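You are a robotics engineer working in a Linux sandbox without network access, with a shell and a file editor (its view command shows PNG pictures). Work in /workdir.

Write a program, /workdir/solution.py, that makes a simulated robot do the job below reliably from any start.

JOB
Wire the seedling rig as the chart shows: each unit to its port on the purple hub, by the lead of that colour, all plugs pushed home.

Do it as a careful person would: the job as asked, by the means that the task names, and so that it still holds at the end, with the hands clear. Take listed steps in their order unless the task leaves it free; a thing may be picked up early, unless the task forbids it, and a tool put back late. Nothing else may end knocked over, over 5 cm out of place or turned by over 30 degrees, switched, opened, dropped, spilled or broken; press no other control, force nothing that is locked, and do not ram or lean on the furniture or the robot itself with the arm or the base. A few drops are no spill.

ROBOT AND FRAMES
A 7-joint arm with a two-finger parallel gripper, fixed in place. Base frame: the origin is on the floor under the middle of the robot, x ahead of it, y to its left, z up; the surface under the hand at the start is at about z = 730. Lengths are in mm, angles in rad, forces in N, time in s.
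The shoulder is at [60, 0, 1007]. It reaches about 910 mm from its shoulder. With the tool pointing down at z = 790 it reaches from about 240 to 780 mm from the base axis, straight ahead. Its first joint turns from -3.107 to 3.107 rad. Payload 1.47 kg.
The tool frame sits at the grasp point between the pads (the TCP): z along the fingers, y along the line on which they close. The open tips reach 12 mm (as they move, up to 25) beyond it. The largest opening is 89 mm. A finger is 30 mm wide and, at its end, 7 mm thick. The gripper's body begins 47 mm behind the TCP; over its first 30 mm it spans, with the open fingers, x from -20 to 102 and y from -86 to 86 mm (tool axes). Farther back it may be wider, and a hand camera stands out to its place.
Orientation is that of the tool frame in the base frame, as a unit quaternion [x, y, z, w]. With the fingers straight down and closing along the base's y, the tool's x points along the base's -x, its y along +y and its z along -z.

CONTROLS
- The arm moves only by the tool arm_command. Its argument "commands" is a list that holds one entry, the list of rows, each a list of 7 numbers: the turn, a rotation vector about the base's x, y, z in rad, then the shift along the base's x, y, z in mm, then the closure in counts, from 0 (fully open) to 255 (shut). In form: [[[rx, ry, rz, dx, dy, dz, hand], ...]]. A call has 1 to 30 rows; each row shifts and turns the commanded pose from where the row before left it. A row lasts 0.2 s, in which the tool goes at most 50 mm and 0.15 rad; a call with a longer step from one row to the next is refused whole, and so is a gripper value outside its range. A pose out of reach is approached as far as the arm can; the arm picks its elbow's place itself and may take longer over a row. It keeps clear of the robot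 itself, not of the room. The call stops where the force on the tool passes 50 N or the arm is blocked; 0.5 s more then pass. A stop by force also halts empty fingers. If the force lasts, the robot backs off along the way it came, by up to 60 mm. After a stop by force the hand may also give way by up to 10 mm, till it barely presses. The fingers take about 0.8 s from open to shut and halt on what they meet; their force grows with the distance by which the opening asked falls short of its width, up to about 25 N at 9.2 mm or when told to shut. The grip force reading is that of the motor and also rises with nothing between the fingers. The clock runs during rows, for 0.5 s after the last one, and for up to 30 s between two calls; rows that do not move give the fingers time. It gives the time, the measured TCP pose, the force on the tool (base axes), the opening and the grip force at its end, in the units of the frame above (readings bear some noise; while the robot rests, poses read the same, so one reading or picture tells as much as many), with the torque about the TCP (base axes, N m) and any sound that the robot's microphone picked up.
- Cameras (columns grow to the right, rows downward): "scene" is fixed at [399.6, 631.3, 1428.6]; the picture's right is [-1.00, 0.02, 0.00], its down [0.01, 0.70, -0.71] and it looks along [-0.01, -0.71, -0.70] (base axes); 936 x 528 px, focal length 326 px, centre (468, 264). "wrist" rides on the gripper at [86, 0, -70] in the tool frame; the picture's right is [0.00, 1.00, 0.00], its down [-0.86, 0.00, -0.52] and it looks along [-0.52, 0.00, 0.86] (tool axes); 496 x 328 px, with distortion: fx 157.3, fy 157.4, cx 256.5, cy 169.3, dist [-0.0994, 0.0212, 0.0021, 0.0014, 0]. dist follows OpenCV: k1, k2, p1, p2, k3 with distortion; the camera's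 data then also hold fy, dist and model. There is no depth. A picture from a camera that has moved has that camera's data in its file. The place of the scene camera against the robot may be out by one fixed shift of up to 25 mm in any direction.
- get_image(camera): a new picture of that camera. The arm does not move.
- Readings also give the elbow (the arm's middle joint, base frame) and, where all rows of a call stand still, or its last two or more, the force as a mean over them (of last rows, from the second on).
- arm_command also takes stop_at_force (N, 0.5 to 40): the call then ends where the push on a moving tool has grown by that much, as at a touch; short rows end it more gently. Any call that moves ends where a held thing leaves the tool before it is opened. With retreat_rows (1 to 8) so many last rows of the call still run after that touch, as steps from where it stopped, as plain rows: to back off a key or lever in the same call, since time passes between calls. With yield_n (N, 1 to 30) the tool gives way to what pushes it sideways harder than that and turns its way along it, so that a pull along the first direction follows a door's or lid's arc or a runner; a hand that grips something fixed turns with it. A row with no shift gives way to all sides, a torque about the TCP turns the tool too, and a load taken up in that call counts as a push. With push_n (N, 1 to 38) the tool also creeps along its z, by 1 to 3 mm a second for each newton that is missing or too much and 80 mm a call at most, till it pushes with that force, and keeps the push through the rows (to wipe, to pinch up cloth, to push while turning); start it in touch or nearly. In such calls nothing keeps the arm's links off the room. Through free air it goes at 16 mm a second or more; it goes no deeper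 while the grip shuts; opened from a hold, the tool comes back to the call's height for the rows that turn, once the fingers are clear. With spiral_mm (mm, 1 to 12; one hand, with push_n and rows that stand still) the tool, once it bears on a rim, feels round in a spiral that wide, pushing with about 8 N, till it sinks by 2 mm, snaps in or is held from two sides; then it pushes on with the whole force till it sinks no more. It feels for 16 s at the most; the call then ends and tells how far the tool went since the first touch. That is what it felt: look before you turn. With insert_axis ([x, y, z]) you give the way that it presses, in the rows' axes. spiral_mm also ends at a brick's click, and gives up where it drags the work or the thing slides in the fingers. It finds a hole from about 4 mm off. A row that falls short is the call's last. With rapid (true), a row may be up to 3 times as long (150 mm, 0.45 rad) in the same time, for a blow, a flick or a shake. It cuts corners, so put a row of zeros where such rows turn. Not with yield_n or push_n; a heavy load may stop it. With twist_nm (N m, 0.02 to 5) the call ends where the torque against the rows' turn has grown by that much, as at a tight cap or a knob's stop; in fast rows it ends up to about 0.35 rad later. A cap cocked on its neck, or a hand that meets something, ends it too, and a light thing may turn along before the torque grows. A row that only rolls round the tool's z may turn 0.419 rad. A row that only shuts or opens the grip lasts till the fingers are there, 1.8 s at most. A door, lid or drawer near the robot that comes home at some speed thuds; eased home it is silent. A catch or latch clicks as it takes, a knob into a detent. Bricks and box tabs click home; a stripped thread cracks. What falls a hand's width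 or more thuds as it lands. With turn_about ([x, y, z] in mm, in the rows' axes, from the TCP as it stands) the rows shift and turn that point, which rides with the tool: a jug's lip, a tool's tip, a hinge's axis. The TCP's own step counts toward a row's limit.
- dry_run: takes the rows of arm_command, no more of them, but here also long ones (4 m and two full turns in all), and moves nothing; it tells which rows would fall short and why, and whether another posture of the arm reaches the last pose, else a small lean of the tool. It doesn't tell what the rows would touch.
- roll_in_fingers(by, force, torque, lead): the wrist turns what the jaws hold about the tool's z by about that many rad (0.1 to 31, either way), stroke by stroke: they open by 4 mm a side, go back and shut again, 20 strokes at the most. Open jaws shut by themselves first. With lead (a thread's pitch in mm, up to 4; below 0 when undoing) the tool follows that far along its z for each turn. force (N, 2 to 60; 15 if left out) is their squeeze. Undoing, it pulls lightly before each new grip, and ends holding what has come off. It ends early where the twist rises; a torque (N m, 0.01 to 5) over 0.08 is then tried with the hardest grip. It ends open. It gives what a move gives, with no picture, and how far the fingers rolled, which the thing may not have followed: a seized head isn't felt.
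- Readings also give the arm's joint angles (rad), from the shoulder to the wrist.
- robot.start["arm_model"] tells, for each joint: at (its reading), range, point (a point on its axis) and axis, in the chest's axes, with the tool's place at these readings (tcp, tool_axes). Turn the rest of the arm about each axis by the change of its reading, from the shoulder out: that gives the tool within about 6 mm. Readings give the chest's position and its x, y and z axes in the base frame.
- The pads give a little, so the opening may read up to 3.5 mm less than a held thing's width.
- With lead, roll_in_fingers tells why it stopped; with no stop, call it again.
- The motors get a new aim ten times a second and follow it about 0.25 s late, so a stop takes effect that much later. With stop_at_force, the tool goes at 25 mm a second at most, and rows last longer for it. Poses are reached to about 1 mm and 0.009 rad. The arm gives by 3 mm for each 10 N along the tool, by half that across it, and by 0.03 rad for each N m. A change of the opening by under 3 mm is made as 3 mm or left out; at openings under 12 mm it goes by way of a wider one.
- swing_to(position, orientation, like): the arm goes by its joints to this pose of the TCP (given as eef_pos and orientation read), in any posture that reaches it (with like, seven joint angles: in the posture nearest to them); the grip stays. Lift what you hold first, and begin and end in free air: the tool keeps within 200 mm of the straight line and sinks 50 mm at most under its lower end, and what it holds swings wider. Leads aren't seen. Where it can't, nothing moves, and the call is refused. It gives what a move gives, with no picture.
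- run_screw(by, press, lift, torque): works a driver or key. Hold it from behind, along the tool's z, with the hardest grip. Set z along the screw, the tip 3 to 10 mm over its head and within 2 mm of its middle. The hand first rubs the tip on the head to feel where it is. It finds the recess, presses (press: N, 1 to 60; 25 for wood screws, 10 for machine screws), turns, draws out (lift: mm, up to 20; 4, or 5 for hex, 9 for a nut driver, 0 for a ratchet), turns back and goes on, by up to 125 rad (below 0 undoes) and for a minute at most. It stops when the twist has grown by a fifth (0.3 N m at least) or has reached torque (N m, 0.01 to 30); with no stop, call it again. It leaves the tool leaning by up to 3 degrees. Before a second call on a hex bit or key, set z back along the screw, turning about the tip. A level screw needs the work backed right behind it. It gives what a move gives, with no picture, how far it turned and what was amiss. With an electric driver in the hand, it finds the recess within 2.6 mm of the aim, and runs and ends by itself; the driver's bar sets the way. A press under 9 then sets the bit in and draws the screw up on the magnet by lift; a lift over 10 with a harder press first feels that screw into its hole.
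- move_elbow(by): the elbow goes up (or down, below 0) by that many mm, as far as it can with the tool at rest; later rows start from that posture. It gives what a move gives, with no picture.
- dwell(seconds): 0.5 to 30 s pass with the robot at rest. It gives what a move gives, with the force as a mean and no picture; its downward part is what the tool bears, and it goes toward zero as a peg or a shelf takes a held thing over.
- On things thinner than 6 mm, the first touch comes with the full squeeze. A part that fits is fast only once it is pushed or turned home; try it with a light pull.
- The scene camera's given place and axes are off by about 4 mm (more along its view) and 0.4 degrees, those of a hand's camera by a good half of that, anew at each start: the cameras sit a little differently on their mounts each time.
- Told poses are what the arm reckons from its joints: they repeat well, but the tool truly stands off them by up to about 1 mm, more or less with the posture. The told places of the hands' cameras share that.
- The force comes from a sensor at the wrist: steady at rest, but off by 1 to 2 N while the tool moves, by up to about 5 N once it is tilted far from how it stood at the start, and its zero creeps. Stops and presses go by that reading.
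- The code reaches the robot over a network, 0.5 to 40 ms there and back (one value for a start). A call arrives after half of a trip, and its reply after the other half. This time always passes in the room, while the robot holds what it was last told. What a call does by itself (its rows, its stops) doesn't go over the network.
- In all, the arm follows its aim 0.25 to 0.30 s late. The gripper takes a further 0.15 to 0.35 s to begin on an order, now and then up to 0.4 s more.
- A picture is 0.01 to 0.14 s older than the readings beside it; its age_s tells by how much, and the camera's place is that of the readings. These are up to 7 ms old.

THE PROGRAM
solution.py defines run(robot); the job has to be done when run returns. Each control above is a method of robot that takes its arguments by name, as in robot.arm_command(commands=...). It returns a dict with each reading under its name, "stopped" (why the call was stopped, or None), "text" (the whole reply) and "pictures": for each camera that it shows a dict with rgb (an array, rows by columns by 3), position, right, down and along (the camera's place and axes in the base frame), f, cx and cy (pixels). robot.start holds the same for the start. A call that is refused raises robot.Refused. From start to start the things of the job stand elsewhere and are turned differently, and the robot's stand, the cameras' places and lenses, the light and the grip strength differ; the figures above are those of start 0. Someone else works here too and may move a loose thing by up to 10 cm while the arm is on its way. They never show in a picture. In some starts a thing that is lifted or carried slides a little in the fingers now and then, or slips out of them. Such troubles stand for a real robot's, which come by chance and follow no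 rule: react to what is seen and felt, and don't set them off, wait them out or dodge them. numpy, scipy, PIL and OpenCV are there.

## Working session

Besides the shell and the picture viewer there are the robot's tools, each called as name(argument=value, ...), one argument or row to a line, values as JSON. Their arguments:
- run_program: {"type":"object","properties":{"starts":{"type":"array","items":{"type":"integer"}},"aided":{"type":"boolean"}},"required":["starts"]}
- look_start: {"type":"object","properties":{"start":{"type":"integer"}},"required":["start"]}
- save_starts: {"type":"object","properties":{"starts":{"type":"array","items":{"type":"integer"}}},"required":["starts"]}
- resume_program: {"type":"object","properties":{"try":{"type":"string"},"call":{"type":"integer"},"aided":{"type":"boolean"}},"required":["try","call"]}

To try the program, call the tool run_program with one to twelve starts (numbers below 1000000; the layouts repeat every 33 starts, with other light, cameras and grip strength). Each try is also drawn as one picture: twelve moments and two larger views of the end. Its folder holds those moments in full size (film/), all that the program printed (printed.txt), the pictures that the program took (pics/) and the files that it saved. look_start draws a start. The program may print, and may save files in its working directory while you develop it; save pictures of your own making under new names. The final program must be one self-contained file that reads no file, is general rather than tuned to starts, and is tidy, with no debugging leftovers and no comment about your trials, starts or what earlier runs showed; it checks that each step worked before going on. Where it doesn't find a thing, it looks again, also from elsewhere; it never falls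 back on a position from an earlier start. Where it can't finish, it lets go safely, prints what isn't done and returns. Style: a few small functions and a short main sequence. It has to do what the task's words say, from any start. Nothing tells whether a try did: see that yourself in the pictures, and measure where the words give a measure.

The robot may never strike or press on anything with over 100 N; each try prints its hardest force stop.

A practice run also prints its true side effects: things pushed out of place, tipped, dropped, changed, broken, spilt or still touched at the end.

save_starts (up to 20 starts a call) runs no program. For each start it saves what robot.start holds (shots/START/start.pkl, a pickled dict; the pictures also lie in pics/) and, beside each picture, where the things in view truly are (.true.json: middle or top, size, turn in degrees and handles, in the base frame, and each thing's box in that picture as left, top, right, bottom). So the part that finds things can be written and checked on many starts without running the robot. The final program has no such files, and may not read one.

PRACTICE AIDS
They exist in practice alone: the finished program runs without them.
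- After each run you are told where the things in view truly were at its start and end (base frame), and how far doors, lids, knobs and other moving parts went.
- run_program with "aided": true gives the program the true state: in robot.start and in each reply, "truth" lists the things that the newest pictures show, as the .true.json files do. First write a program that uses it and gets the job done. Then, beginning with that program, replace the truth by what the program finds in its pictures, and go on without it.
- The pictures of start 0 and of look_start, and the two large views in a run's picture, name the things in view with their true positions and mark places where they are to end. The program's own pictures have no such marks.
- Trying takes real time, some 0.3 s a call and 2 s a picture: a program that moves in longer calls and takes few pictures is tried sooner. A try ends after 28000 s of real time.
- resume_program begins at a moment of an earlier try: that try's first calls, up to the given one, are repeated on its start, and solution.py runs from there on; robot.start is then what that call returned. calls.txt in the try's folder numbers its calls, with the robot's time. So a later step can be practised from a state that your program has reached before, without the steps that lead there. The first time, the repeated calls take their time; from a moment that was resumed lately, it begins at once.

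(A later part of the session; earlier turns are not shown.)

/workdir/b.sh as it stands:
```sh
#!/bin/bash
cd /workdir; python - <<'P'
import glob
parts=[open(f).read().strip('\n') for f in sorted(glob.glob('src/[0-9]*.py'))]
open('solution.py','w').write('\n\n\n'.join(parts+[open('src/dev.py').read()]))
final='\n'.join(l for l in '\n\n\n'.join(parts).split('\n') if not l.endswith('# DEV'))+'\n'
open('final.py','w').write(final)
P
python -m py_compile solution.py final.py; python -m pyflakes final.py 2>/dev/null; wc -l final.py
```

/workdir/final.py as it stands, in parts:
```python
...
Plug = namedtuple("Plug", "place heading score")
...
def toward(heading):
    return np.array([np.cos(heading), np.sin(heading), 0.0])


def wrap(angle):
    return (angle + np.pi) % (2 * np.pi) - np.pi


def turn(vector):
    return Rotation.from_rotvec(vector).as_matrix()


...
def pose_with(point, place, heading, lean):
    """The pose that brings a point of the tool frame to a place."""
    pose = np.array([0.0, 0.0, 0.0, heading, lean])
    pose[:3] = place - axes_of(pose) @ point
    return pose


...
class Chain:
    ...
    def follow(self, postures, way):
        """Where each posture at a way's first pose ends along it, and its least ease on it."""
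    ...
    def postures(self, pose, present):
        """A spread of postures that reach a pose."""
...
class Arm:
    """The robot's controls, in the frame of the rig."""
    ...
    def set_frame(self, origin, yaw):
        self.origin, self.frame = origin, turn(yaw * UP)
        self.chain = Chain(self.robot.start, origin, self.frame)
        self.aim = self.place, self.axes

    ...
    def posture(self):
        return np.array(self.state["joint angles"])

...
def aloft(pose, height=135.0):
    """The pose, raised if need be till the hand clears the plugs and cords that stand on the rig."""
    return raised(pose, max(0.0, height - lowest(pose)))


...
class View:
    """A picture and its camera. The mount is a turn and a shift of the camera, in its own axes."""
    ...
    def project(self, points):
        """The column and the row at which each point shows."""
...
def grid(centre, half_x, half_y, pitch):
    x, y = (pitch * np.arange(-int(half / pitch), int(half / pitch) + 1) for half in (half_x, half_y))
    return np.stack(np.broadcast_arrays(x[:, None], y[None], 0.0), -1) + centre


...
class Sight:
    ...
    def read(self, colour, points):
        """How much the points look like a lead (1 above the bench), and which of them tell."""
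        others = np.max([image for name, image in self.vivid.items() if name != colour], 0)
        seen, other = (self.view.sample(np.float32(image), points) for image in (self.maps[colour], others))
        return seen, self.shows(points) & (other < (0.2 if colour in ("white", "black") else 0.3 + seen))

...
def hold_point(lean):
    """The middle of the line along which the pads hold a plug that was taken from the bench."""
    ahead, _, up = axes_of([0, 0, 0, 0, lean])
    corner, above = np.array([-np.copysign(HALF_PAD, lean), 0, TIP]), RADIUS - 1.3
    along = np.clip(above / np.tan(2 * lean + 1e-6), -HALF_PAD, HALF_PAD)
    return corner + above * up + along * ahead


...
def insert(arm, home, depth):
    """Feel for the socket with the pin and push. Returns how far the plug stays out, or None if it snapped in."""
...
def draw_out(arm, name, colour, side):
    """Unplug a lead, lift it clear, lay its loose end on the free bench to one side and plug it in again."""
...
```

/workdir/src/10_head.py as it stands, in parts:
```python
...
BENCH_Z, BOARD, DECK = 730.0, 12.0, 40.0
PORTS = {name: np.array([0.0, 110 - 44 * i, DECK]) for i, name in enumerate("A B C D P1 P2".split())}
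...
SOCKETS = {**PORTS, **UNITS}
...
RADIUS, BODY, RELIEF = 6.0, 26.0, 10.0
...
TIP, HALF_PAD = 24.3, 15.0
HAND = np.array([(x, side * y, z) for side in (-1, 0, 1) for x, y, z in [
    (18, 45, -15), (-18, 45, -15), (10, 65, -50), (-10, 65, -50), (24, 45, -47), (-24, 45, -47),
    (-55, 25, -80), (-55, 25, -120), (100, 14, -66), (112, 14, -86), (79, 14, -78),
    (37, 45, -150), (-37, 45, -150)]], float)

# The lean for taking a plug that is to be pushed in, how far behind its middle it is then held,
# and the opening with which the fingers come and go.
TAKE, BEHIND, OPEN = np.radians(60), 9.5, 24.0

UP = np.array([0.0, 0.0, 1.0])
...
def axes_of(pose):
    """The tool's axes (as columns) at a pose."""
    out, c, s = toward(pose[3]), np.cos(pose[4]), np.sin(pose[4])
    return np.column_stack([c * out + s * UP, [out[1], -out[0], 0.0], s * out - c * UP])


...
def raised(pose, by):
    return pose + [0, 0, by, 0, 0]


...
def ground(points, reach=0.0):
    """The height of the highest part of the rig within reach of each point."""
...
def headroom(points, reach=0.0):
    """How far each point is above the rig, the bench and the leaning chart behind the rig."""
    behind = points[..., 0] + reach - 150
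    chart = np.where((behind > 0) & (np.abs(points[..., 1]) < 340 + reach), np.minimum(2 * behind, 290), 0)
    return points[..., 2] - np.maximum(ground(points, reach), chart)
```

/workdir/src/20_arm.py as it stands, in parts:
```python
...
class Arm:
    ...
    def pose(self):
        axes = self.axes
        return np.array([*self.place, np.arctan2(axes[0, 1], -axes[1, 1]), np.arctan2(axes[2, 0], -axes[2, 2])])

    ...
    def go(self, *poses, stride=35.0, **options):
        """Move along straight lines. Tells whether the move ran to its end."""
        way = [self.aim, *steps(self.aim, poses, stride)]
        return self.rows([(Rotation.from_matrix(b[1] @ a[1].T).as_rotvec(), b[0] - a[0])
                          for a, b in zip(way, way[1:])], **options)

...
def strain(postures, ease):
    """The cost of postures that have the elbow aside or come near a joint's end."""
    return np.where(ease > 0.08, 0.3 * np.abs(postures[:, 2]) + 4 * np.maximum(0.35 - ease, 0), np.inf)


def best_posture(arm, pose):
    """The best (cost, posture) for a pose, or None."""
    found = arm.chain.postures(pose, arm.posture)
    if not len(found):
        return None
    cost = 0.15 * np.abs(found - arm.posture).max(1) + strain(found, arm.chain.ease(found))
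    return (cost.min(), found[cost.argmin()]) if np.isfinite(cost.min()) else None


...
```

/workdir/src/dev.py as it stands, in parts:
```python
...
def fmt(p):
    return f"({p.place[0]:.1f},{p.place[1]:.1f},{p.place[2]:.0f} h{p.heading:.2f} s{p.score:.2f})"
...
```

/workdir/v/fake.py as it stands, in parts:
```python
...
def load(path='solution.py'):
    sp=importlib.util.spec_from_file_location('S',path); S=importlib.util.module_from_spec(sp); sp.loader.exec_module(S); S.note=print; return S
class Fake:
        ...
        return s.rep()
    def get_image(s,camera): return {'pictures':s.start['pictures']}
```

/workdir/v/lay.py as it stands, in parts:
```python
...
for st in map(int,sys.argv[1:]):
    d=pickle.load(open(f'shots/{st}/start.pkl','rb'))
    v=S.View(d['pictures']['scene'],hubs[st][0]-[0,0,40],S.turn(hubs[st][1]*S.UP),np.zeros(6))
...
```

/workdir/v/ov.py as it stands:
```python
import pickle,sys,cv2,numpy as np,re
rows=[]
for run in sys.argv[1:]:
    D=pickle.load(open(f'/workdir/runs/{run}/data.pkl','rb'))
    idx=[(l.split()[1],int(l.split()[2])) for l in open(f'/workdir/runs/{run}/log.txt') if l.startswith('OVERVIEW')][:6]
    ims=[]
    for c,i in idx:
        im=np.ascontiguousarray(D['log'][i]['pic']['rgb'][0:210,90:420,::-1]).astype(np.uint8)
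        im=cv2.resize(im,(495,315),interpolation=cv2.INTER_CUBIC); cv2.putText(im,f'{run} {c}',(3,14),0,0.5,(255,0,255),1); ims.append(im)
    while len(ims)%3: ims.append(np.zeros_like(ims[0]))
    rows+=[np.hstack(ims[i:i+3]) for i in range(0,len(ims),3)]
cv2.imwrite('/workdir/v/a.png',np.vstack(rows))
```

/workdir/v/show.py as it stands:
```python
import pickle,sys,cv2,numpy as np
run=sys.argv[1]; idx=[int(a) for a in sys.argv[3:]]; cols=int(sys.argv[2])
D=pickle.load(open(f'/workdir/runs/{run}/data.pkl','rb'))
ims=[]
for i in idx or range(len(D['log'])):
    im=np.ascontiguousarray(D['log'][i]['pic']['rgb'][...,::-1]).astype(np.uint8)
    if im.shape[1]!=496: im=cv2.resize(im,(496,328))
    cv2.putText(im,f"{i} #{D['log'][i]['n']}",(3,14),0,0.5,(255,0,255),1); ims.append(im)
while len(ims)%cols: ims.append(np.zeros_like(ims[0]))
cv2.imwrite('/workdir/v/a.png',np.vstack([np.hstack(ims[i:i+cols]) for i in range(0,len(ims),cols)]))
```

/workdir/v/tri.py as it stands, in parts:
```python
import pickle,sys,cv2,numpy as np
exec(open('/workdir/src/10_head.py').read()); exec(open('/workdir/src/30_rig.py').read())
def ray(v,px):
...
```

```bash
cd /workdir && cat > v/t10.py <<'P'
import sys,time,json,itertools; sys.path.insert(0,'v')
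from fake import *
S=load(); hubs=pickle.load(open('v/hubs.pkl','rb'))
def plugs(arm,st,col):
    T=json.load(open(f'shots/{st}/pics/000_scene.true.json'))['things']; P=[]
    for x in T:
        if x['name']==col+' plug':
            h=np.radians(x['yaw']+90)-arm.chain.yaw
            if np.cos(h)>0: h+=np.pi
            P.append(S.Plug(((np.array(x['centre'])-arm.origin)@arm.frame)*[1,1,0]+[0,0,6],S.wrap(h),1))
    return P
def pickable(arm,p,lean):
    pick=S.pose_with(S.hold_point(lean),p.place-6*S.toward(p.heading),p.heading,lean)
    starts=arm.chain.postures(S.aloft(pick),arm.posture)
    if not len(starts): return False
    return (arm.chain.follow(starts,[S.aloft(pick),pick])[1]>0.08).any()
if __name__=='__main__':
  tot={}
  for st in map(int,sys.argv[1:]):
    arm=S.Arm(Fake(S,st)); arm.set_frame(hubs[st][0]-[0,0,40],hubs[st][1]); out=[]
    for col,unit,port in S.CHART:
        P=plugs(arm,st,col)
        best=max([0]+[next((d for d in (60,50,40,30,20) if pickable(arm,p,np.radians(d))),0) for p in P]) if P else -1
        out.append(best); tot[best]=tot.get(best,0)+1
    print(st,out,end=' ',flush=True)
  print(tot)
P
(python v/t10.py $(seq 0 16) > v/o1.txt &  python v/t10.py $(seq 17 32) > v/o2.txt; wait); cat v/o1.txt v/o2.txt
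```

```text
0 [30, 50, 60, -1, 60, 20] 1 [40, 50, 40, -1, 50, 40] 2 [60, 50, 60, -1, 20, 20] 3 [50, 60, 60, -1, 0, 20] 4 [60, 60, 30, -1, 30, 20] 5 [50, 50, 40, -1, 60, 60] 6 [50, 50, 0, -1, 0, 20] 7 [60, 30, 40, -1, 40, 50] 8 [30, 50, 60, -1, 60, 40] 9 [50, 0, 30, -1, 0, 0] 10 [50, 50, 60, -1, 50, 20] 11 [40, 50, 60, -1, 0, 20] 12 [60, 50, 60, -1, 60, 40] 13 [50, 50, 60, -1, 30, 60] 14 [40, 50, 60, -1, 20, 40] 15 [60, 50, 60, -1, 40, 40] 16 [30, 60, 40, -1, 30, 30] {30: 10, 50: 21, 60: 24, -1: 17, 20: 9, 40: 14, 0: 7}
17 [50, 40, 40, -1, 60, 40] 18 [50, 40, 60, -1, 40, 60] 19 [50, 50, 40, -1, 60, 30] 20 [40, 50, 50, -1, 0, 30] 21 [40, 30, 60, -1, 60, 60] 22 [20, 30, 40, -1, 40, 40] 23 [50, 50, 60, -1, 30, 50] 24 [50, 50, 60, -1, 60, 20] 25 [60, 50, 50, -1, 20, 60] 26 [40, 50, 30, -1, 30, 40] 27 [50, 60, 60, -1, 30, 60] 28 [40, 50, 60, -1, 0, 30] 29 [40, 40, 50, -1, 60, 50] 30 [50, 60, 40, -1, 0, 60] 31 [50, 40, 60, -1, 0, 30] 32 [50, 50, 50, -1, 30, 60] {50: 23, 40: 18, -1: 16, 60: 21, 30: 11, 0: 4, 20: 3}
```

```bash
cd /workdir && grep -n -E "pic|OVERVIEW" runs/012_start7/log.txt | awk '{printf "%s ", $2" "$3" "$5; }' | cut -c1-600; echo; grep -E "OVERVIEW|^search green|^close look" -A0 runs/012_start7/log.txt | head -14 | cut -c1-140; python v/ov.py 012_start7 012_start3
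```

```text
#3 pic 0 #5 pic 1 #7 pic 2 #9 pic 3 #12 pic 4 #15 pic 5 #17 pic 6 #19 pic 7 #21 pic 8 #25 pic 9 #35 pic 10 #62 pic 11 #64 pic 12 #68 pic 13 #77 pic 14 #87 pic 15 #118 pic 16 red 16  #120 pic 17 #122 pic 18 #126 pic 19 #136 pic 20 #143 pic 21 #198 pic 22 #200 pic 23 #204 pic 24 #213 pic 25 #215 pic 26 #228 pic 27 #267 pic 28 #272 pic 29 #279 pic 30 #311 pic 31 yellow 31  #313 pic 32 #315 pic 33 #319 pic 34 #327 pic 35 #329 pic 36 #333 pic 37 #343 pic 38 #345 pic 39 #349 pic 40 #359 pic 41 green 41  #361 pic 42 #363 pic 43 #367 pic 44 #379 pic 45 #386 pic 46 #429 pic 47 #431 pic 48 #435 pic 49 #

close look (-125.0,271.2,6 h-2.73 s0.98) planned (-123.5,271.2,6 h-2.73 s0.97) true(-126.8,269.0,6.0 h-2.74 tilt90)
--
close look (-107.5,203.5,6 h2.31 s0.97) planned (-107.9,205.0,6 h2.31 s0.97) true(-109.4,204.6,7.0 h2.35 tilt83)
--
OVERVIEW red 16
--
close look (1.6,-302.4,6 h3.01 s0.93) planned (2.7,-302.0,6 h3.03 s0.98) true(-1.9,-302.9,6.0 h3.02 tilt90)
--
close look (-7.5,-163.3,18 h-1.56 s0.77) planned (-8.2,-168.1,18 h-1.54 s0.91) true(-7.7,-173.4,25.0 h-2.55 tilt61)
--
close look (-159.3,335.4,6 h2.10 s0.95) planned (-158.9,335.0,6 h2.10 s0.97) true(-160.5,335.6,6.0 h-1.05 tilt90)
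--
OVERVIEW yellow 31
--
```

View /workdir/v/a.png

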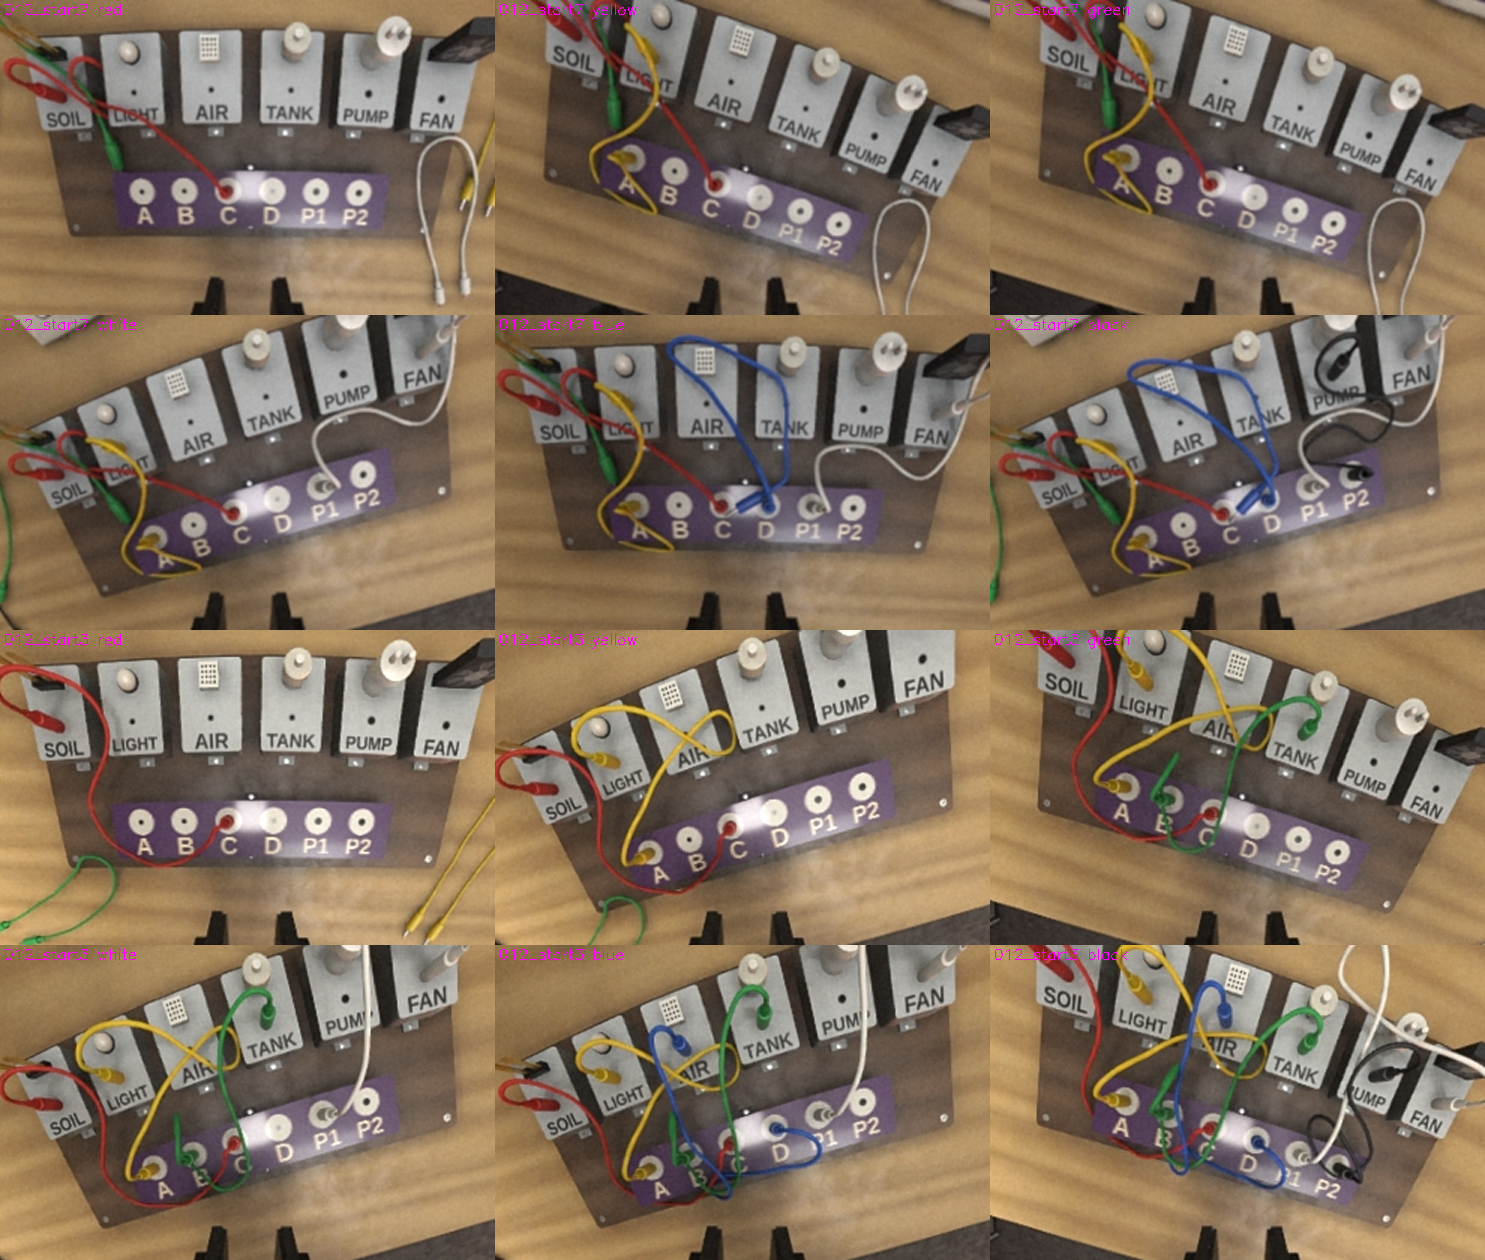

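```bash
cd /workdir && cat > v/cross.py <<'P'
import sys; sys.path.insert(0,'v')
from fake import *
import cv2
S=load(); hubs=pickle.load(open('v/hubs.pkl','rb')); ims=[]
for a in sys.argv[1:]:
    st,side=int(a[:-1]),(1 if a[-1]=='l' else -1)
    d=pickle.load(open(f'shots/{st}/start.pkl','rb'))
    v=S.View(d['pictures']['scene'],hubs[st][0]-[0,0,40],S.turn(hubs[st][1]*S.UP),np.zeros(6))
    c,r=v.project(S.grid([20,side*330,3],175,170,0.8))
    im=cv2.remap(v.rgb,np.float32(c),np.float32(r),cv2.INTER_CUBIC).clip(0,255)[::-1,::-1,::-1].astype(np.uint8).copy()
    cv2.putText(im,a,(3,16),0,0.6,(255,0,255),2); ims.append(im)
while len(ims)%4: ims.append(np.zeros_like(ims[0]))
cv2.imwrite('v/a.png',np.vstack([np.hstack(ims[i:i+4]) for i in range(0,len(ims),4)]))
P
python v/cross.py 1l 1r 3l 3r 12r 15l 24r 30l 30r 31l 31r 21r
```

```text
(no output)
```

View /workdir/v/a.png

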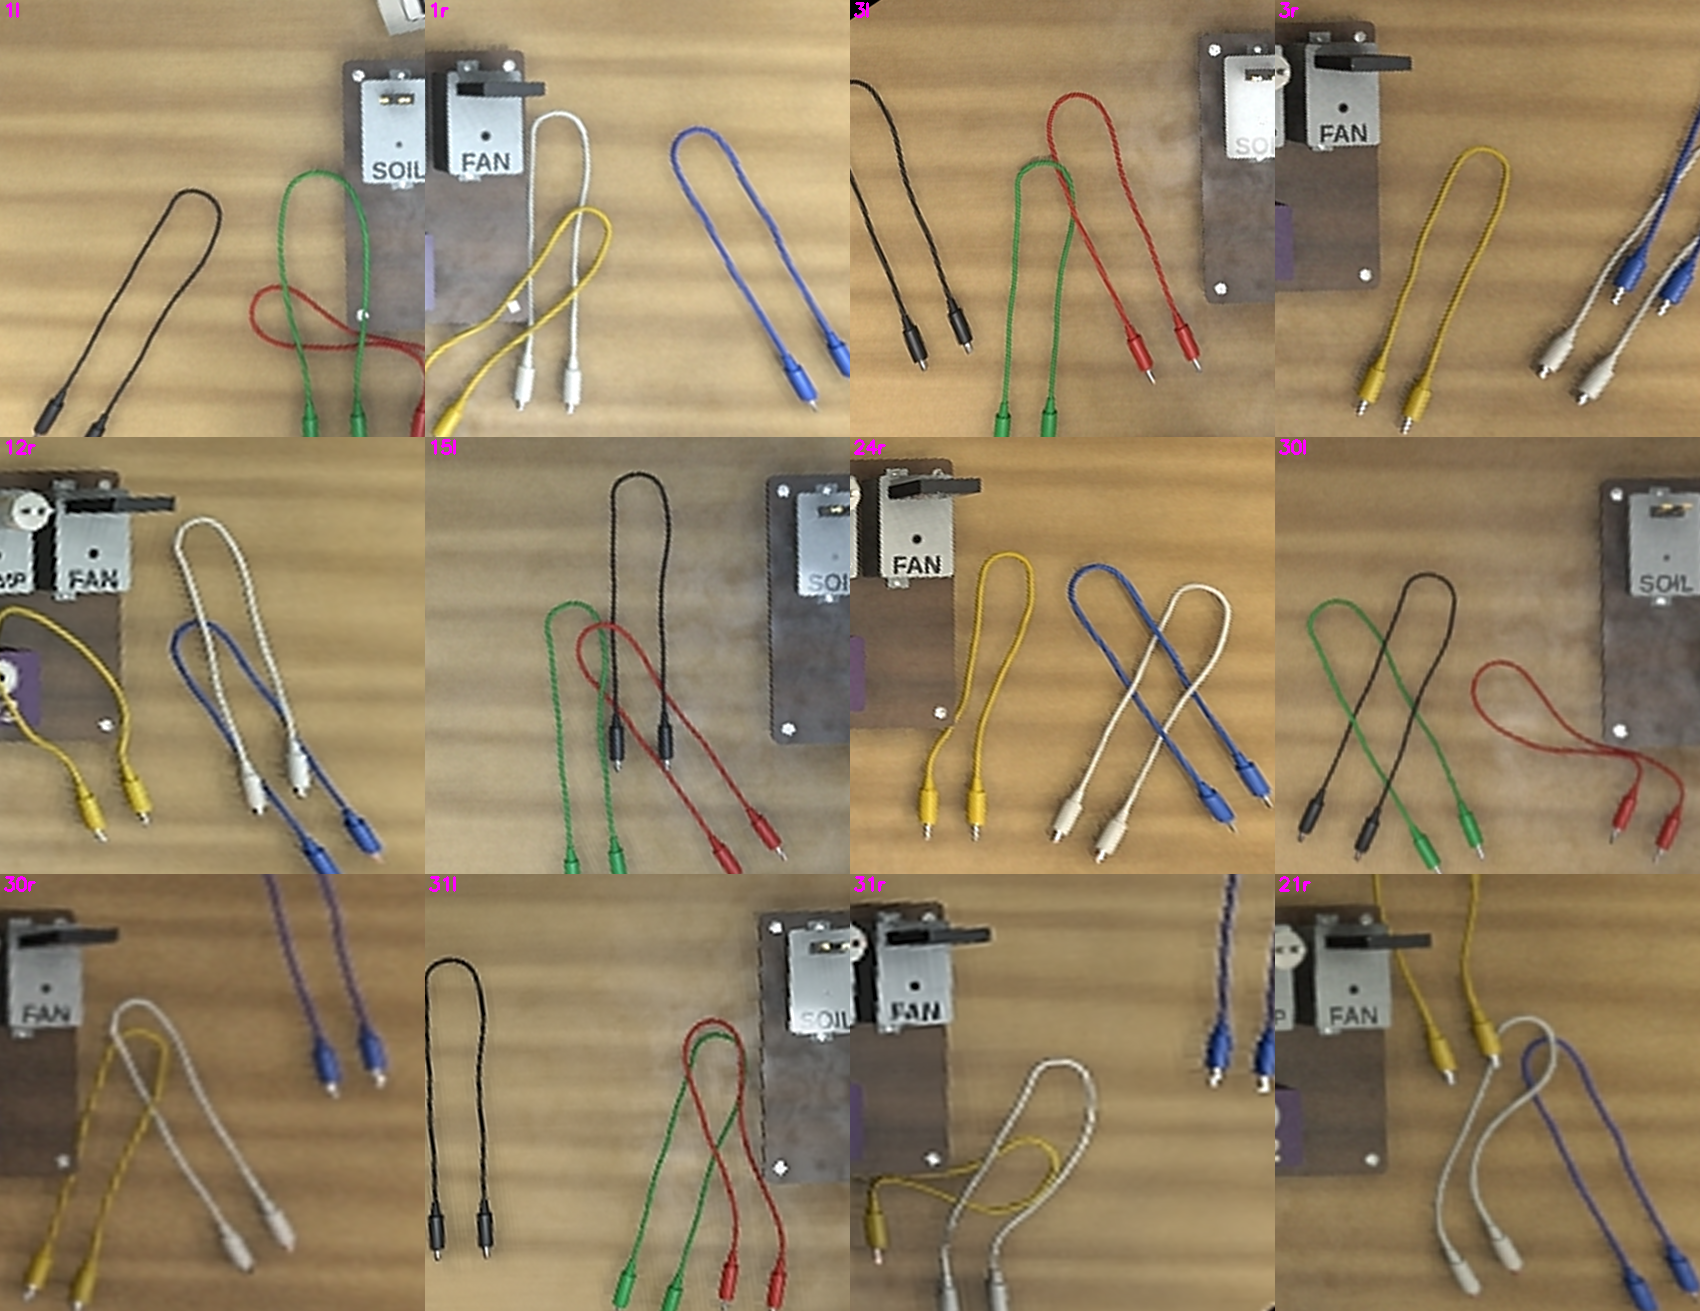

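```bash
cd /workdir && grep -E "^touch" runs/012_start7/log.txt | awk '{printf "%s ", $4}'; echo; python v/show.py 012_start7 3 7 11 32 34 25 22
```

```text
-0.43] -0.29] -0.63] 0.01] -0.53] 3.21] -0.53] 1.51] 2.81] 1.61] 0.01] -0.53] 0.01] -0.73] 0.21] -0.33] 0.21] -0.63] 0.01] -0.53] 11.91] 11.81] 11.91] 0.11] -0.63] -0.93] 0.31] 1.57] 2.71] 2.81] 
```

View /workdir/v/a.png

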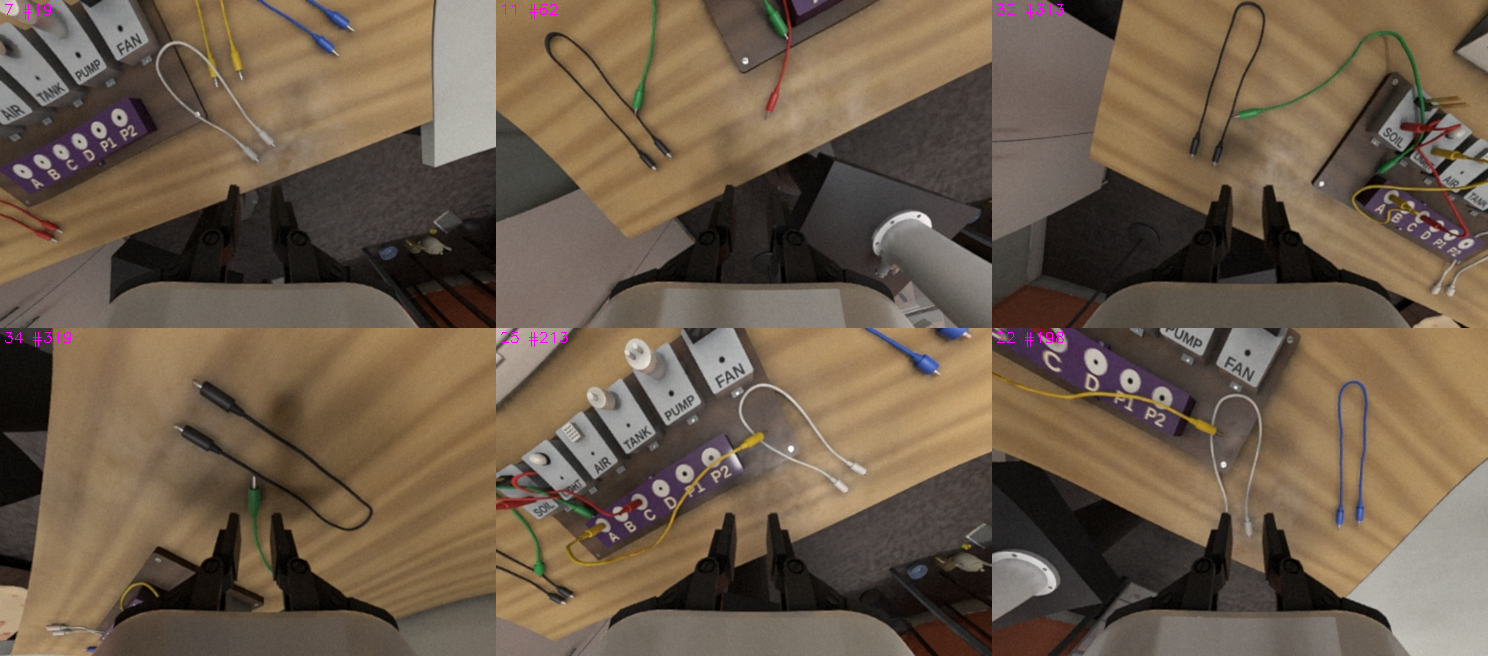

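```bash
cd /workdir && cp -r src src_v2
python - <<'P'
import re
h=open('src/10_head.py').read()
h=h.replace('''# The lean for taking a plug that is to be pushed in, how far behind its middle it is then held,
# and the opening with which the fingers come and go.
TAKE, BEHIND, OPEN = np.radians(60), 9.5, 24.0
''','''FINGERS = np.array(list(itertools.product((-HALF_PAD, 0, HALF_PAD), (-20, -12, 0, 12, 20), (TIP, 14, 4))))

# The leans for taking a plug that is to be pushed in, best first, and how far behind its middle it is held.
LEANS, BEHIND = np.radians([58, 52, 45, 38, 30]), 8.5

# The opening with which the fingers come and go, the middle of the free strip of bench, and the
# height from which a lead hangs clear of it.
OPEN, STRIP, HANG = 24.0, -130.0, 440.0
''').replace('''    (37, 45, -150), (-37, 45, -150)]], float)

FINGERS''','''    (37, 45, -150), (-37, 45, -150)]], float)
FINGERS''')
open('src/10_head.py','w').write(h)
P
cat > src/50_plan.py <<'P'
# A move is planned in stages. A stage is a function that gives, for the pose before it, the ways
# through it, best first. A way is a list of poses. The posture is the one above the pick.
Plan = namedtuple("Plan", "plug posture pick stages")


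def hold_point(lean):
    """The middle of the line along which the pads hold a plug that was taken from the bench."""
    ahead, _, up = axes_of([0, 0, 0, 0, lean])
    corner, above = np.array([-np.copysign(HALF_PAD, lean), 0, TIP]), RADIUS - 1.3
    return corner + above * up + above / np.tan(2 * lean) * ahead


def taking(plug, lean):
    """The pose in which the fingers are about a lying plug."""
    behind = BEHIND if lean in LEANS else 0.0
    return pose_with(hold_point(lean), plug.place - behind * toward(plug.heading), plug.heading, lean)


def seating(name, heading, lean):
    """The pose in which a plug that was taken with a lean is home in a socket."""
    front = hold_point(lean) + (BEHIND + BODY / 2) * axes_of([0, 0, 0, 0, lean])[0]
    return pose_with(front, SOCKETS[name], heading, lean - np.pi / 2)


def has_room(pose, seated):
    """Whether the hand is clear of the rig, and of the plugs that stand in some of its sockets."""
    axes = axes_of(pose)
    for name, height in itertools.product(seated, (5, 20, BODY + RELIEF)):
        x, y, z = (SOCKETS[name] + height * UP - pose[:3]) @ axes
        wide = np.interp(z, (-150, -50, -15, 0, TIP), (45, 65, 45, 24, 20))
        if z < TIP + 8 and abs(x) < np.interp(z, (-80, -15), (45, 23)) and abs(y) < wide + 7:
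            return False
        if np.linalg.norm([x - 96, y, z + 80]) < 35:
            return False
    return headroom(pose[:3] + HAND @ axes.T, 4).min() > 8


def fits(pick, seated):
    """Whether the fingers get down to where a plug lies."""
    return has_room(pick, seated) and headroom(pick[:3] + FINGERS @ axes_of(pick).T, 3).min() > -1


def by_heading(headings, pose):
    return sorted(headings, key=lambda heading: abs(wrap(heading - pose[3])))


def hoisting(name, side):
    """The stage that lifts a whole lead clear of the others, and lays its loose end to one side of a socket."""
    def ways(pose):
        y = SOCKETS[name][1] if name in PORTS else 0.3 * SOCKETS[name][1]
        headings = by_heading(np.pi + np.array([-1.5, -0.8, 0.8, 1.5]), pose)
        for heading, share, lean in itertools.product(headings, (0.0, 0.5, 1.0), (0.0, -0.6)):
            x = STRIP + 55 * np.cos(heading)
            hang = np.array([x, y + side * 340, HANG, heading, lean])
            top = np.r_[pose[:2] + share * (hang - pose)[:2], HANG, pose[3] + wrap(heading - pose[3]) / 2, lean]
            yield [raised(pose, 15), top, hang, np.array([x, y + side * 280, HANG - 110, heading, lean]),
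                   np.array([x, y, HANG - 140, heading, lean])]
    return ways


def lifting(name):
    """The stage that lifts a plug whose cord is fast. It starts toward the socket, so that the cord gets slack."""
    def ways(pose):
        for lean in (pose[4], 0.0):
            high = aloft(np.r_[pose[:4], lean])
            high[:2] += 0.35 * ((-90, SOCKETS[name][1]) - pose[:2])
            yield [raised(pose, 15), high]
    return ways


def entering(name, homes):
    """The stage that ends with the plug home in a socket. Cords are brought in from the front."""
    y = SOCKETS[name][1]
    y = y if name in PORTS else np.clip(1.7 * y, -230, 230) * (abs(y) > 50)

    def ways(pose):
        for home in sorted(homes, key=lambda home: abs(wrap(home[3] - pose[3])) > 2):
            for front, lean in ((-90, 0.0), (-90, home[4]), (-10, 0.0)):
                yield [aloft(np.array([front, y, 0, home[3], lean])), aloft(home), home]
    return ways


def placing(goals, lean):
    """The stage that ends with the plug lying at one of some goals. The hand stays low unless the rig is near."""
    def ways(pose):
        for goal in goals:
            down = taking(goal, lean)
            near = ground(np.linspace(pose[:3], down[:3], 12), 90).max() == DECK
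            up, back = (aloft(end, 135 if near else 40) for end in (pose, down - [*50 * toward(goal.heading), 0, 0]))
            yield [raised(pose, 15), up, back, raised(down, 14), down]
    return ways


def find_way(chain, postures, ease, pose, stages):
    """The number of the best of some postures to go through the stages, and its way through each; or None."""
    if not stages:
        return strain(postures, ease).argmin(), []
    tries = 0
    for way in stages[0](pose):
        after, left = chain.follow(postures, [pose, *way])
        left = np.minimum(left, ease)
        alive = np.flatnonzero(left > 0.08)
        if len(alive):
            found, tries = find_way(chain, after[alive], left[alive], way[-1], stages[1:]), tries + 1
            if found:
                return alive[found[0]], [way, *found[1]]
            if tries == 4:
                break
    return None


def plan_from(arm, plug, pick, stages):
    """The plan to come down to a pick and go on through some stages, or None."""
    starts = arm.chain.postures(aloft(pick), arm.posture)
    found = find_way(arm.chain, starts, np.ones(len(starts)), aloft(pick), [lambda _: [[pick]], *stages])
    return found and Plan(plug, starts[found[0]], pick, stages)


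def plan_plugging(arm, plug, name, seated, start):
    """How to take a plug where it lies and bring it, by way of a first stage, into a socket; or None."""
    for lean in LEANS if name in PORTS else LEANS[:3]:
        pick = taking(plug, lean)
        if fits(pick, seated):
            homes = [seating(name, np.pi + skew, lean) for skew in (0.3, -0.3, 0.55, -0.55, 0.85, -0.85, 1.2, -1.2)]
            homes = [home for home in homes if has_room(home, seated) and len(arm.chain.postures(home, arm.posture))]
            plan = homes and plan_from(arm, plug, pick, [start, entering(name, homes)])
            if plan:
                return plan
    return None


def free_places(arm, sight, plug, anchor):
    """Places on the strip to lay a plug, best first. It is to point away from where its cord comes from."""
    places = []
    for x, y in itertools.product((STRIP - 25, STRIP, STRIP + 25), range(-390, 400, 30)):
        place = np.array([x, y, RADIUS])
        trail = (place - (plug.place if anchor is None else anchor))[:2]
        moved, span = np.linalg.norm(place - plug.place), np.linalg.norm(trail)
        if moved > 50 and (anchor is None or 250 < span < 315):
            heading = np.arctan2(trail[1], trail[0])
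            reach = np.linalg.norm((place - arm.chain.shoulder)[:2])
            mess = sight.mess(place, heading, range(-40, 40, 4), range(-30, 31, 4))
            places.append((20 * mess + moved / 300 + abs(reach - 380) / 80 + abs(x - STRIP) / 60, Plug(place, heading, 1.0)))
    return [place for _, place in sorted(places, key=lambda entry: entry[0])][:10]


def plan_shifting(arm, plug, goals, seated):
    """How to take a plug with a nearly upright hand and lay it at one of the goals; or None."""
    for lean in (0.3, -0.3, -0.7, 0.7):
        pick = taking(plug, lean)
        plan = fits(pick, seated) and plan_from(arm, plug, pick, [placing(goals, lean)])
        if plan:
            return plan
    return None
P
sed -i 's/^def best_posture/def best_posture/' src/20_arm.py; ./b.sh
cat > v/t9.py <<'P'
import sys,time,json; sys.path.insert(0,'v')
from t10 import *
class Si:
    def mess(s,*a): return 0
rng=np.random.default_rng(0)
for st in map(int,sys.argv[1:]):
    arm=S.Arm(Fake(S,st)); arm.set_frame(hubs[st][0]-[0,0,40],hubs[st][1]); out=[];t=time.time(); seated=[]
    for col,unit,port in S.CHART:
        P=plugs(arm,st,col) or [S.Plug(np.array([-80,-370,6.]),3.0,1)]
        y=S.SOCKETS[port][1]; side=-np.sign(y) if col!='red' else 1
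        f=lambda p:S.plan_plugging(arm,p,port,seated,S.hoisting(port,side))
        plan=next(filter(None,map(f,P)),None); o=''
        if not plan:
            goals=S.free_places(arm,Si(),P[0],None)
            sp=S.plan_shifting(arm,P[0],goals,seated)
            o='s' if sp else 'S!'
            plan=f(goals[0])
        o+=f'{np.degrees(plan.pick[4]):.0f}' if plan else 'X'
        seated.append(port)
        for sd in (side,-side):
            p=S.Plug(np.array([-130,y+sd*260,6.]),sd*rng.uniform(1.4,2.3),1)
            plan=S.plan_plugging(arm,p,unit,seated,S.lifting(unit))
            o+='/'+(f'{np.degrees(plan.pick[4]):.0f}' if plan else f'X{p.heading:.1f}')
        seated.append(unit); out.append(o)
    print(st,arm.chain.shoulder.round()[:2],*out,'t',round(time.time()-t),flush=True)
P
export OMP_NUM_THREADS=1; (python v/t9.py 0 1 3 5 14 > v/o1.txt 2>&1 &  python v/t9.py 9 7 22 25 17 > v/o2.txt 2>&1; wait); cat v/o1.txt v/o2.txt
```

```text
1031 final.py
0 [-389.    6.] 30/52/58 52/58/58 58/52/58 58/52/58 58/52/52 sX/52/58 t 7
1 [-556.  -92.] s58/52/58 38/52/58 38/52/52 30/58/58 52/58/58 45/52/58 t 6
3 [-510.   14.] 45/52/58 58/X-2.3/58 58/52/58 30/52/58 s58/58/52 s58/52/58 t 5
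5 [-456.   12.] 52/58/52 52/45/58 30/52/58 45/52/58 58/58/52 58/58/58 t 3
14 [-392.  168.] 38/58/52 52/52/58 s58/52/58 sX/52/58 sX/58/52 sX/58/58 t 14
9 [-563.  -16.] 45/52/58 s52/58/58 30/52/58 s58/52/58 s58/52/52 S!58/52/58 t 5
7 [-462.   63.] 58/52/58 s52/52/58 45/52/52 30/58/58 45/58/58 52/52/58 t 6
22 [-556.   58.] s58/52/58 30/X-2.3/58 45/52/58 S!58/52/58 38/58/52 s58/52/58 t 7
25 [-392.  120.] s58/58/52 52/45/58 58/52/58 38/52/58 sX/58/52 sX/58/58 t 16
17 [-392.  -32.] 58/58/52 s58/52/58 30/52/58 58/58/58 58/58/52 sX/58/58 t 9
```

```bash
cd /workdir && cat > v/t11.py <<'P'
import sys; sys.path.insert(0,'v')
from t10 import *
np.set_printoptions(precision=2,suppress=True,linewidth=160)
class Si:
    def mess(s,*a): return 0
st,col=int(sys.argv[1]),sys.argv[2]
arm=S.Arm(Fake(S,st)); arm.set_frame(hubs[st][0]-[0,0,40],hubs[st][1])
port=[c[2] for c in S.CHART if c[0]==col][0]; seated=[]
for c in S.CHART:
    if c[0]==col: break
    seated+=c[1:]
P=plugs(arm,st,col) or [S.Plug(np.array([-80,-370,6.]),3.0,1)]; print([S.fmt(p) for p in P])
goals=S.free_places(arm,Si(),P[0],None); side=-np.sign(S.SOCKETS[port][1])
print([(S.fmt(g),bool(S.plan_plugging(arm,g,port,seated,S.hoisting(port,side)))) for g in goals[:5]])
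g=goals[0]
for lean in S.LEANS:
    pick=S.taking(g,lean); starts=arm.chain.postures(S.aloft(pick),arm.posture)
    homes=[S.seating(port,np.pi+k,lean) for k in (0.3, -0.3, 0.55, -0.55, 0.85, -0.85, 1.2, -1.2)]
    print(round(lean,2),len(starts),S.fits(pick,seated),[(int(S.has_room(h,seated)),len(arm.chain.postures(h,arm.posture))) for h in homes],[bool(S.plan_from(arm,g,pick,x)) for x in ([],[S.hoisting(port,side)])])
for lean in (0.3,-0.3,-0.7,0.7):
    pick=S.taking(P[0],lean); starts=arm.chain.postures(S.aloft(pick),arm.posture)
    print(lean,len(starts),len(arm.chain.postures(pick,arm.posture)),S.fits(pick,seated),[bool(S.plan_from(arm,g,pick,x)) for x in ([],[S.placing(goals,lean)])], starts[:1])
P
python v/t11.py 0 black; python v/t11.py 14 blue;  python v/t11.py 9 black | tail -4;  python v/t11.py 22 white | tail -4
```

```text
['(12.6,470.7,6 h-2.60 s1.00)', '(32.7,438.4,6 h-2.60 s1.00)']
[('(-130.0,300.0,6 h-2.27 s1.00)', False), ('(-130.0,270.0,6 h-2.19 s1.00)', False), ('(-130.0,330.0,6 h-2.36 s1.00)', False), ('(-155.0,300.0,6 h-2.35 s1.00)', False), ('(-105.0,270.0,6 h-2.10 s1.00)', False)]
1.01 6 True [(1, 13), (1, 4), (1, 11), (1, 14), (1, 11), (0, 11), (1, 13), (0, 9)] [True, False]
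0.91 6 True [(1, 11), (1, 0), (1, 9), (0, 8), (1, 13), (0, 12), (1, 14), (0, 11)] [True, False]
0.79 5 True [(1, 8), (1, 0), (1, 13), (0, 9), (1, 12), (0, 9), (1, 13), (0, 0)] [True, False]
0.66 6 True [(1, 10), (1, 0), (1, 10), (0, 9), (1, 11), (0, 12), (1, 10), (0, 0)] [True, True]
0.52 6 True [(1, 9), (1, 1), (1, 6), (0, 6), (1, 9), (0, 11), (1, 10), (0, 0)] [True, False]
0.3 6 5 True [True, True] [[ 0.9   0.89 -0.22  0.92  0.24  1.64 -2.93]]
-0.3 14 15 True [True, True] [[ 1.23  1.11 -1.12  0.9  -2.18 -1.24 -0.06]]
-0.7 12 16 True [True, True] [[ 1.53  0.64 -0.88  1.64 -2.6  -0.42 -0.01]]
0.7 0 0 True [False, False] []
['(-136.0,-434.0,6 h-3.14 s1.00)', '(-136.0,-472.0,6 h-3.14 s1.00)']
[('(-130.0,-120.0,6 h1.55 s1.00)', False), ('(-130.0,-90.0,6 h1.55 s1.00)', False), ('(-130.0,-150.0,6 h1.55 s1.00)', False), ('(-130.0,-180.0,6 h1.55 s1.00)', False), ('(-155.0,-120.0,6 h1.63 s1.00)', False)]
1.01 6 True [(1, 10), (1, 10), (1, 14), (1, 10), (0, 13), (0, 12), (0, 13), (0, 10)] [True, False]
0.91 6 True [(1, 10), (1, 8), (0, 12), (0, 8), (0, 14), (0, 11), (0, 15), (0, 10)] [True, False]
0.79 6 True [(1, 11), (1, 10), (0, 12), (0, 11), (0, 12), (0, 13), (0, 14), (0, 0)] [True, False]
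0.66 9 True [(1, 9), (1, 9), (0, 12), (0, 10), (0, 10), (0, 11), (0, 13), (0, 0)] [True, False]
0.52 11 True [(1, 7), (1, 10), (0, 10), (0, 12), (0, 11), (0, 10), (0, 0), (0, 0)] [True, True]
0.3 6 6 True [True, False] [[-0.69  1.03 -0.84  0.94  0.41  1.49  1.83]]
-0.3 8 7 True [True, True] [[-0.57  0.97 -1.15  1.35  1.18  1.42  1.37]]
-0.7 8 8 True [True, True] [[-0.75  0.82 -0.92  1.5   1.38  1.4   1.14]]
0.7 0 0 True [False, False] []
0.3 0 0 True [False, False] []
-0.3 8 8 True [True, False] [[ 1.93  1.1  -0.77  0.8   0.41  1.28 -2.06]]
-0.7 4 4 True [True, False] [[ 1.79  0.89 -0.11  1.1  -0.69  1.09 -1.49]]
0.7 0 0 True [False, False] []
0.3 6 6 True [True, False] [[ 0.37  1.17 -0.92  0.62  0.62  1.79  2.37]]
-0.3 7 6 True [True, False] [[ 0.64  0.65 -0.83  1.65  0.84  0.94  2.01]]
-0.7 13 12 True [True, False] [[ 0.24  0.86 -0.77  1.4  -1.72 -1.03 -1.64]]
0.7 0 0 True [False, False] []
```

```bash
cd /workdir && python - <<'P'
s=open('src/50_plan.py').read()
s=s.replace("itertools.product(headings, (0.0, 0.5, 1.0), (0.0, -0.6))","itertools.product(headings, (0.0, 0.6), (0.0, 0.5, -0.6))")
a=s.index("def free_places"); b=s.index("def plan_shifting")
s=s[:a]+'''def free_places(arm, sight, plug, anchor):
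    """Places on the strip to lay a plug, best first. It is to point about away from where its cord comes from."""
    places = []
    for x, y in itertools.product((STRIP - 25, STRIP, STRIP + 25), range(-390, 400, 30)):
        place = np.array([x, y, RADIUS])
        trail = (place - (plug.place if anchor is None else anchor))[:2]
        moved, span = np.linalg.norm(place - plug.place), np.linalg.norm(trail)
        if moved > 50 and (anchor is None or 250 < span < 315):
            heading, reach = np.arctan2(trail[1], trail[0]), np.linalg.norm((place - arm.chain.shoulder)[:2])
            cost = (20 * sight.mess(place, heading, range(-40, 40, 4), range(-30, 31, 4))
                    + moved / 300 + max(reach - 400, 0) / 80 + abs(x - STRIP) / 60)
            places += [(cost + abs(by) / 2, Plug(place, wrap(heading + by), 1.0)) for by in (0, -0.7, 0.7, -1.4, 1.4)]
    return [place for _, place in sorted(places, key=lambda entry: entry[0])][:40]


'''+s[b:]
open('src/50_plan.py','w').write(s)
t=open('v/t9.py').read()
t=t.replace("plan=f(goals[0])","plan=sp and f(S.Plug(*(lambda w:next((g.place,g.heading,1) for g in goals if np.allclose(S.taking(g,sp.pick[4]),w)))(S.find_way(arm.chain,sp.posture[None],np.ones(1),S.aloft(sp.pick),[lambda _:[[sp.pick]],*sp.stages])[1][-1][-1])))")
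open('v/t9.py','w').write(t)
P
./b.sh; export OMP_NUM_THREADS=1; (python v/t9.py $(seq 0 16) > v/o1.txt 2>&1 &  python v/t9.py $(seq 17 32) > v/o2.txt 2>&1; wait); cat v/o1.txt v/o2.txt | grep -E 'X|!|Err'; cat v/o1.txt v/o2.txt | tr ' ' '\n' | grep / | cut -d/ -f1 | sort | uniq -c | tr '\n' ' '; awk '{printf "%s ", $NF}' v/o1.txt
```

```text
1031 final.py
0 [-389.    6.] 30/52/58 52/58/58 58/52/58 58/52/58 58/52/52 sX/52/58 t 8
2 [-460.  -84.] 58/52/58 52/X-2.3/58 58/52/58 58/52/58 s58/58/52 s58/52/58 t 6
6 [-558.  -89.] 45/58/52 58/58/58 sX/52/58 30/X2.3/58 s45/52/58 s52/52/58 t 7
7 [-462.   63.] 58/58/52 s52/52/58 45/58/58 30/45/58 38/58/52 52/X2.3/58 t 6
10 [-396.   16.] 52/58/58 58/X-2.3/58 58/58/58 58/45/58 s58/58/58 sX/52/58 t 10
11 [-460.   79.] 38/52/52 38/58/58 58/52/58 30/X2.3/58 s58/52/52 s58/52/58 t 5
12 [-458.   15.] 58/58/52 38/58/58 58/58/58 38/58/58 58/58/52 sX/58/58 t 8
14 [-392.  168.] 38/52/58 52/58/58 sX/58/58 s58/45/58 sX/52/52 sX/45/58 t 19
16 [-458.  -31.] s58/52/58 58/X-2.3/58 38/58/58 45/X2.3/52 30/58/58 s58/52/58 t 7
17 [-392.  -32.] 58/52/58 s58/58/58 30/52/58 58/52/58 58/52/52 sX/52/58 t 11
18 [-392.   68.] 58/52/58 38/52/58 58/52/52 45/58/58 s58/58/58 sX/52/58 t 12
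19 [-509.  -37.] 45/52/58 52/X-2.3/58 30/52/58 38/52/58 58/58/52 30/52/58 t 4
23 [-396.   64.] 52/58/52 45/58/58 58/52/58 45/X2.3/58 s58/52/58 sX/52/58 t 10
24 [-510.   65.] 52/58/52 52/52/58 58/58/58 sX/45/58 58/58/52 s58/X2.3/58 t 5
25 [-392.  120.] s58/58/52 52/52/58 58/58/58 38/52/58 s58/58/52 sX/52/58 t 16
26 [-461.  -34.] 38/58/52 58/52/58 sX/52/58 45/52/58 30/52/58 s58/52/58 t 8
27 [-461.   17.] 58/58/58 52/X-2.3/58 58/58/58 38/45/58 30/58/58 58/52/58 t 3
28 [-457.  114.] 38/52/52 52/58/58 58/52/58 s58/X2.3/58 sX/52/52 30/45/58 t 9
29 [-502.   82.] 38/58/52 38/58/58 58/58/58 sX/58/58 58/58/52 45/58/58 t 5
     27 30      26 38      15 45      25 52      52 58       2 s38       1 s45       5 s52      30 s58      15 sX 8 5 6 5 4 3 7 6 6 6 10 5 8 3 19 10 7 
```

```bash
cd /workdir && python - <<'P'
s=open('src/50_plan.py').read()
a=s.index("def by_heading"); b=s.index("def lifting")
s=s[:a]+'''def hoisting(name, side):
    """The stage that lifts a whole lead clear of the others, and lays its loose end to one side of a socket."""
    def ways(pose):
        y = SOCKETS[name][1] if name in PORTS else 0.3 * SOCKETS[name][1]
        turns = [wrap(np.pi + skew - pose[3]) + laps * np.pi for skew in (-1.5, -0.8, 0.8, 1.5) for laps in (-2, 0, 2)]
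        for by, share, lean in itertools.product(sorted(turns, key=abs)[:7], (0.0, 0.6), (0.0, 0.5, -0.6)):
            x, heading = STRIP + 55 * np.cos(pose[3] + by), pose[3] + by
            hang = np.array([x, y + side * 340, HANG, heading, lean])
            top = np.r_[pose[:2] + share * (hang - pose)[:2], HANG, pose[3] + by / 2, lean]
            yield [raised(pose, 15), top, hang, np.array([x, y + side * 280, HANG - 110, heading, lean]),
                   np.array([x, y, HANG - 140, heading, lean])]
    return ways


'''+s[b:]
open('src/50_plan.py','w').write(s)
P
./b.sh; export OMP_NUM_THREADS=1; (python v/t9.py 0 6 10 12 14 17 18 > v/o1.txt 2>&1 &  python v/t9.py 23 24 25 26 28 29 > v/o2.txt 2>&1; wait); cat v/o1.txt v/o2.txt
```

```text
1027 final.py
0 [-389.    6.] 30/52/58 52/58/58 58/52/58 58/52/58 58/52/52 s58/52/58 t 7
6 [-558.  -89.] 45/52/58 58/52/58 sX/52/52 30/58/58 s45/58/58 s52/52/58 t 8
10 [-396.   16.] 52/52/58 58/X-2.3/58 58/52/58 58/52/58 s58/58/52 s58/52/58 t 11
12 [-458.   15.] 58/58/52 38/45/58 58/52/58 38/52/58 58/58/52 sX/58/58 t 10
14 [-392.  168.] 38/58/52 52/52/58 sX/52/58 s58/52/58 sX/58/52 s58/58/58 t 23
17 [-392.  -32.] 58/58/58 s58/58/58 30/58/58 58/58/58 58/58/58 s52/52/58 t 10
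18 [-392.   68.] 58/58/52 38/58/58 58/52/58 45/X2.3/58 s58/52/58 sX/52/58 t 16
23 [-396.   64.] 52/52/58 45/58/58 58/52/58 45/52/58 s58/52/52 s38/52/58 t 12
24 [-510.   65.] 52/52/58 52/52/58 58/52/52 sX/58/58 58/58/58 s58/52/58 t 6
25 [-392.  120.] 58/52/58 52/X-2.3/58 58/52/52 38/52/58 s58/58/52 sX/52/58 t 22
26 [-461.  -34.] 38/58/52 58/45/58 sX/52/58 45/52/58 30/58/52 s58/58/58 t 9
28 [-457.  114.] 38/58/52 52/52/58 58/52/58 s58/58/58 sX/58/52 30/58/58 t 9
29 [-502.   82.] 38/58/58 38/58/58 58/58/58 sX/58/58 58/58/58 45/52/58 t 6
```

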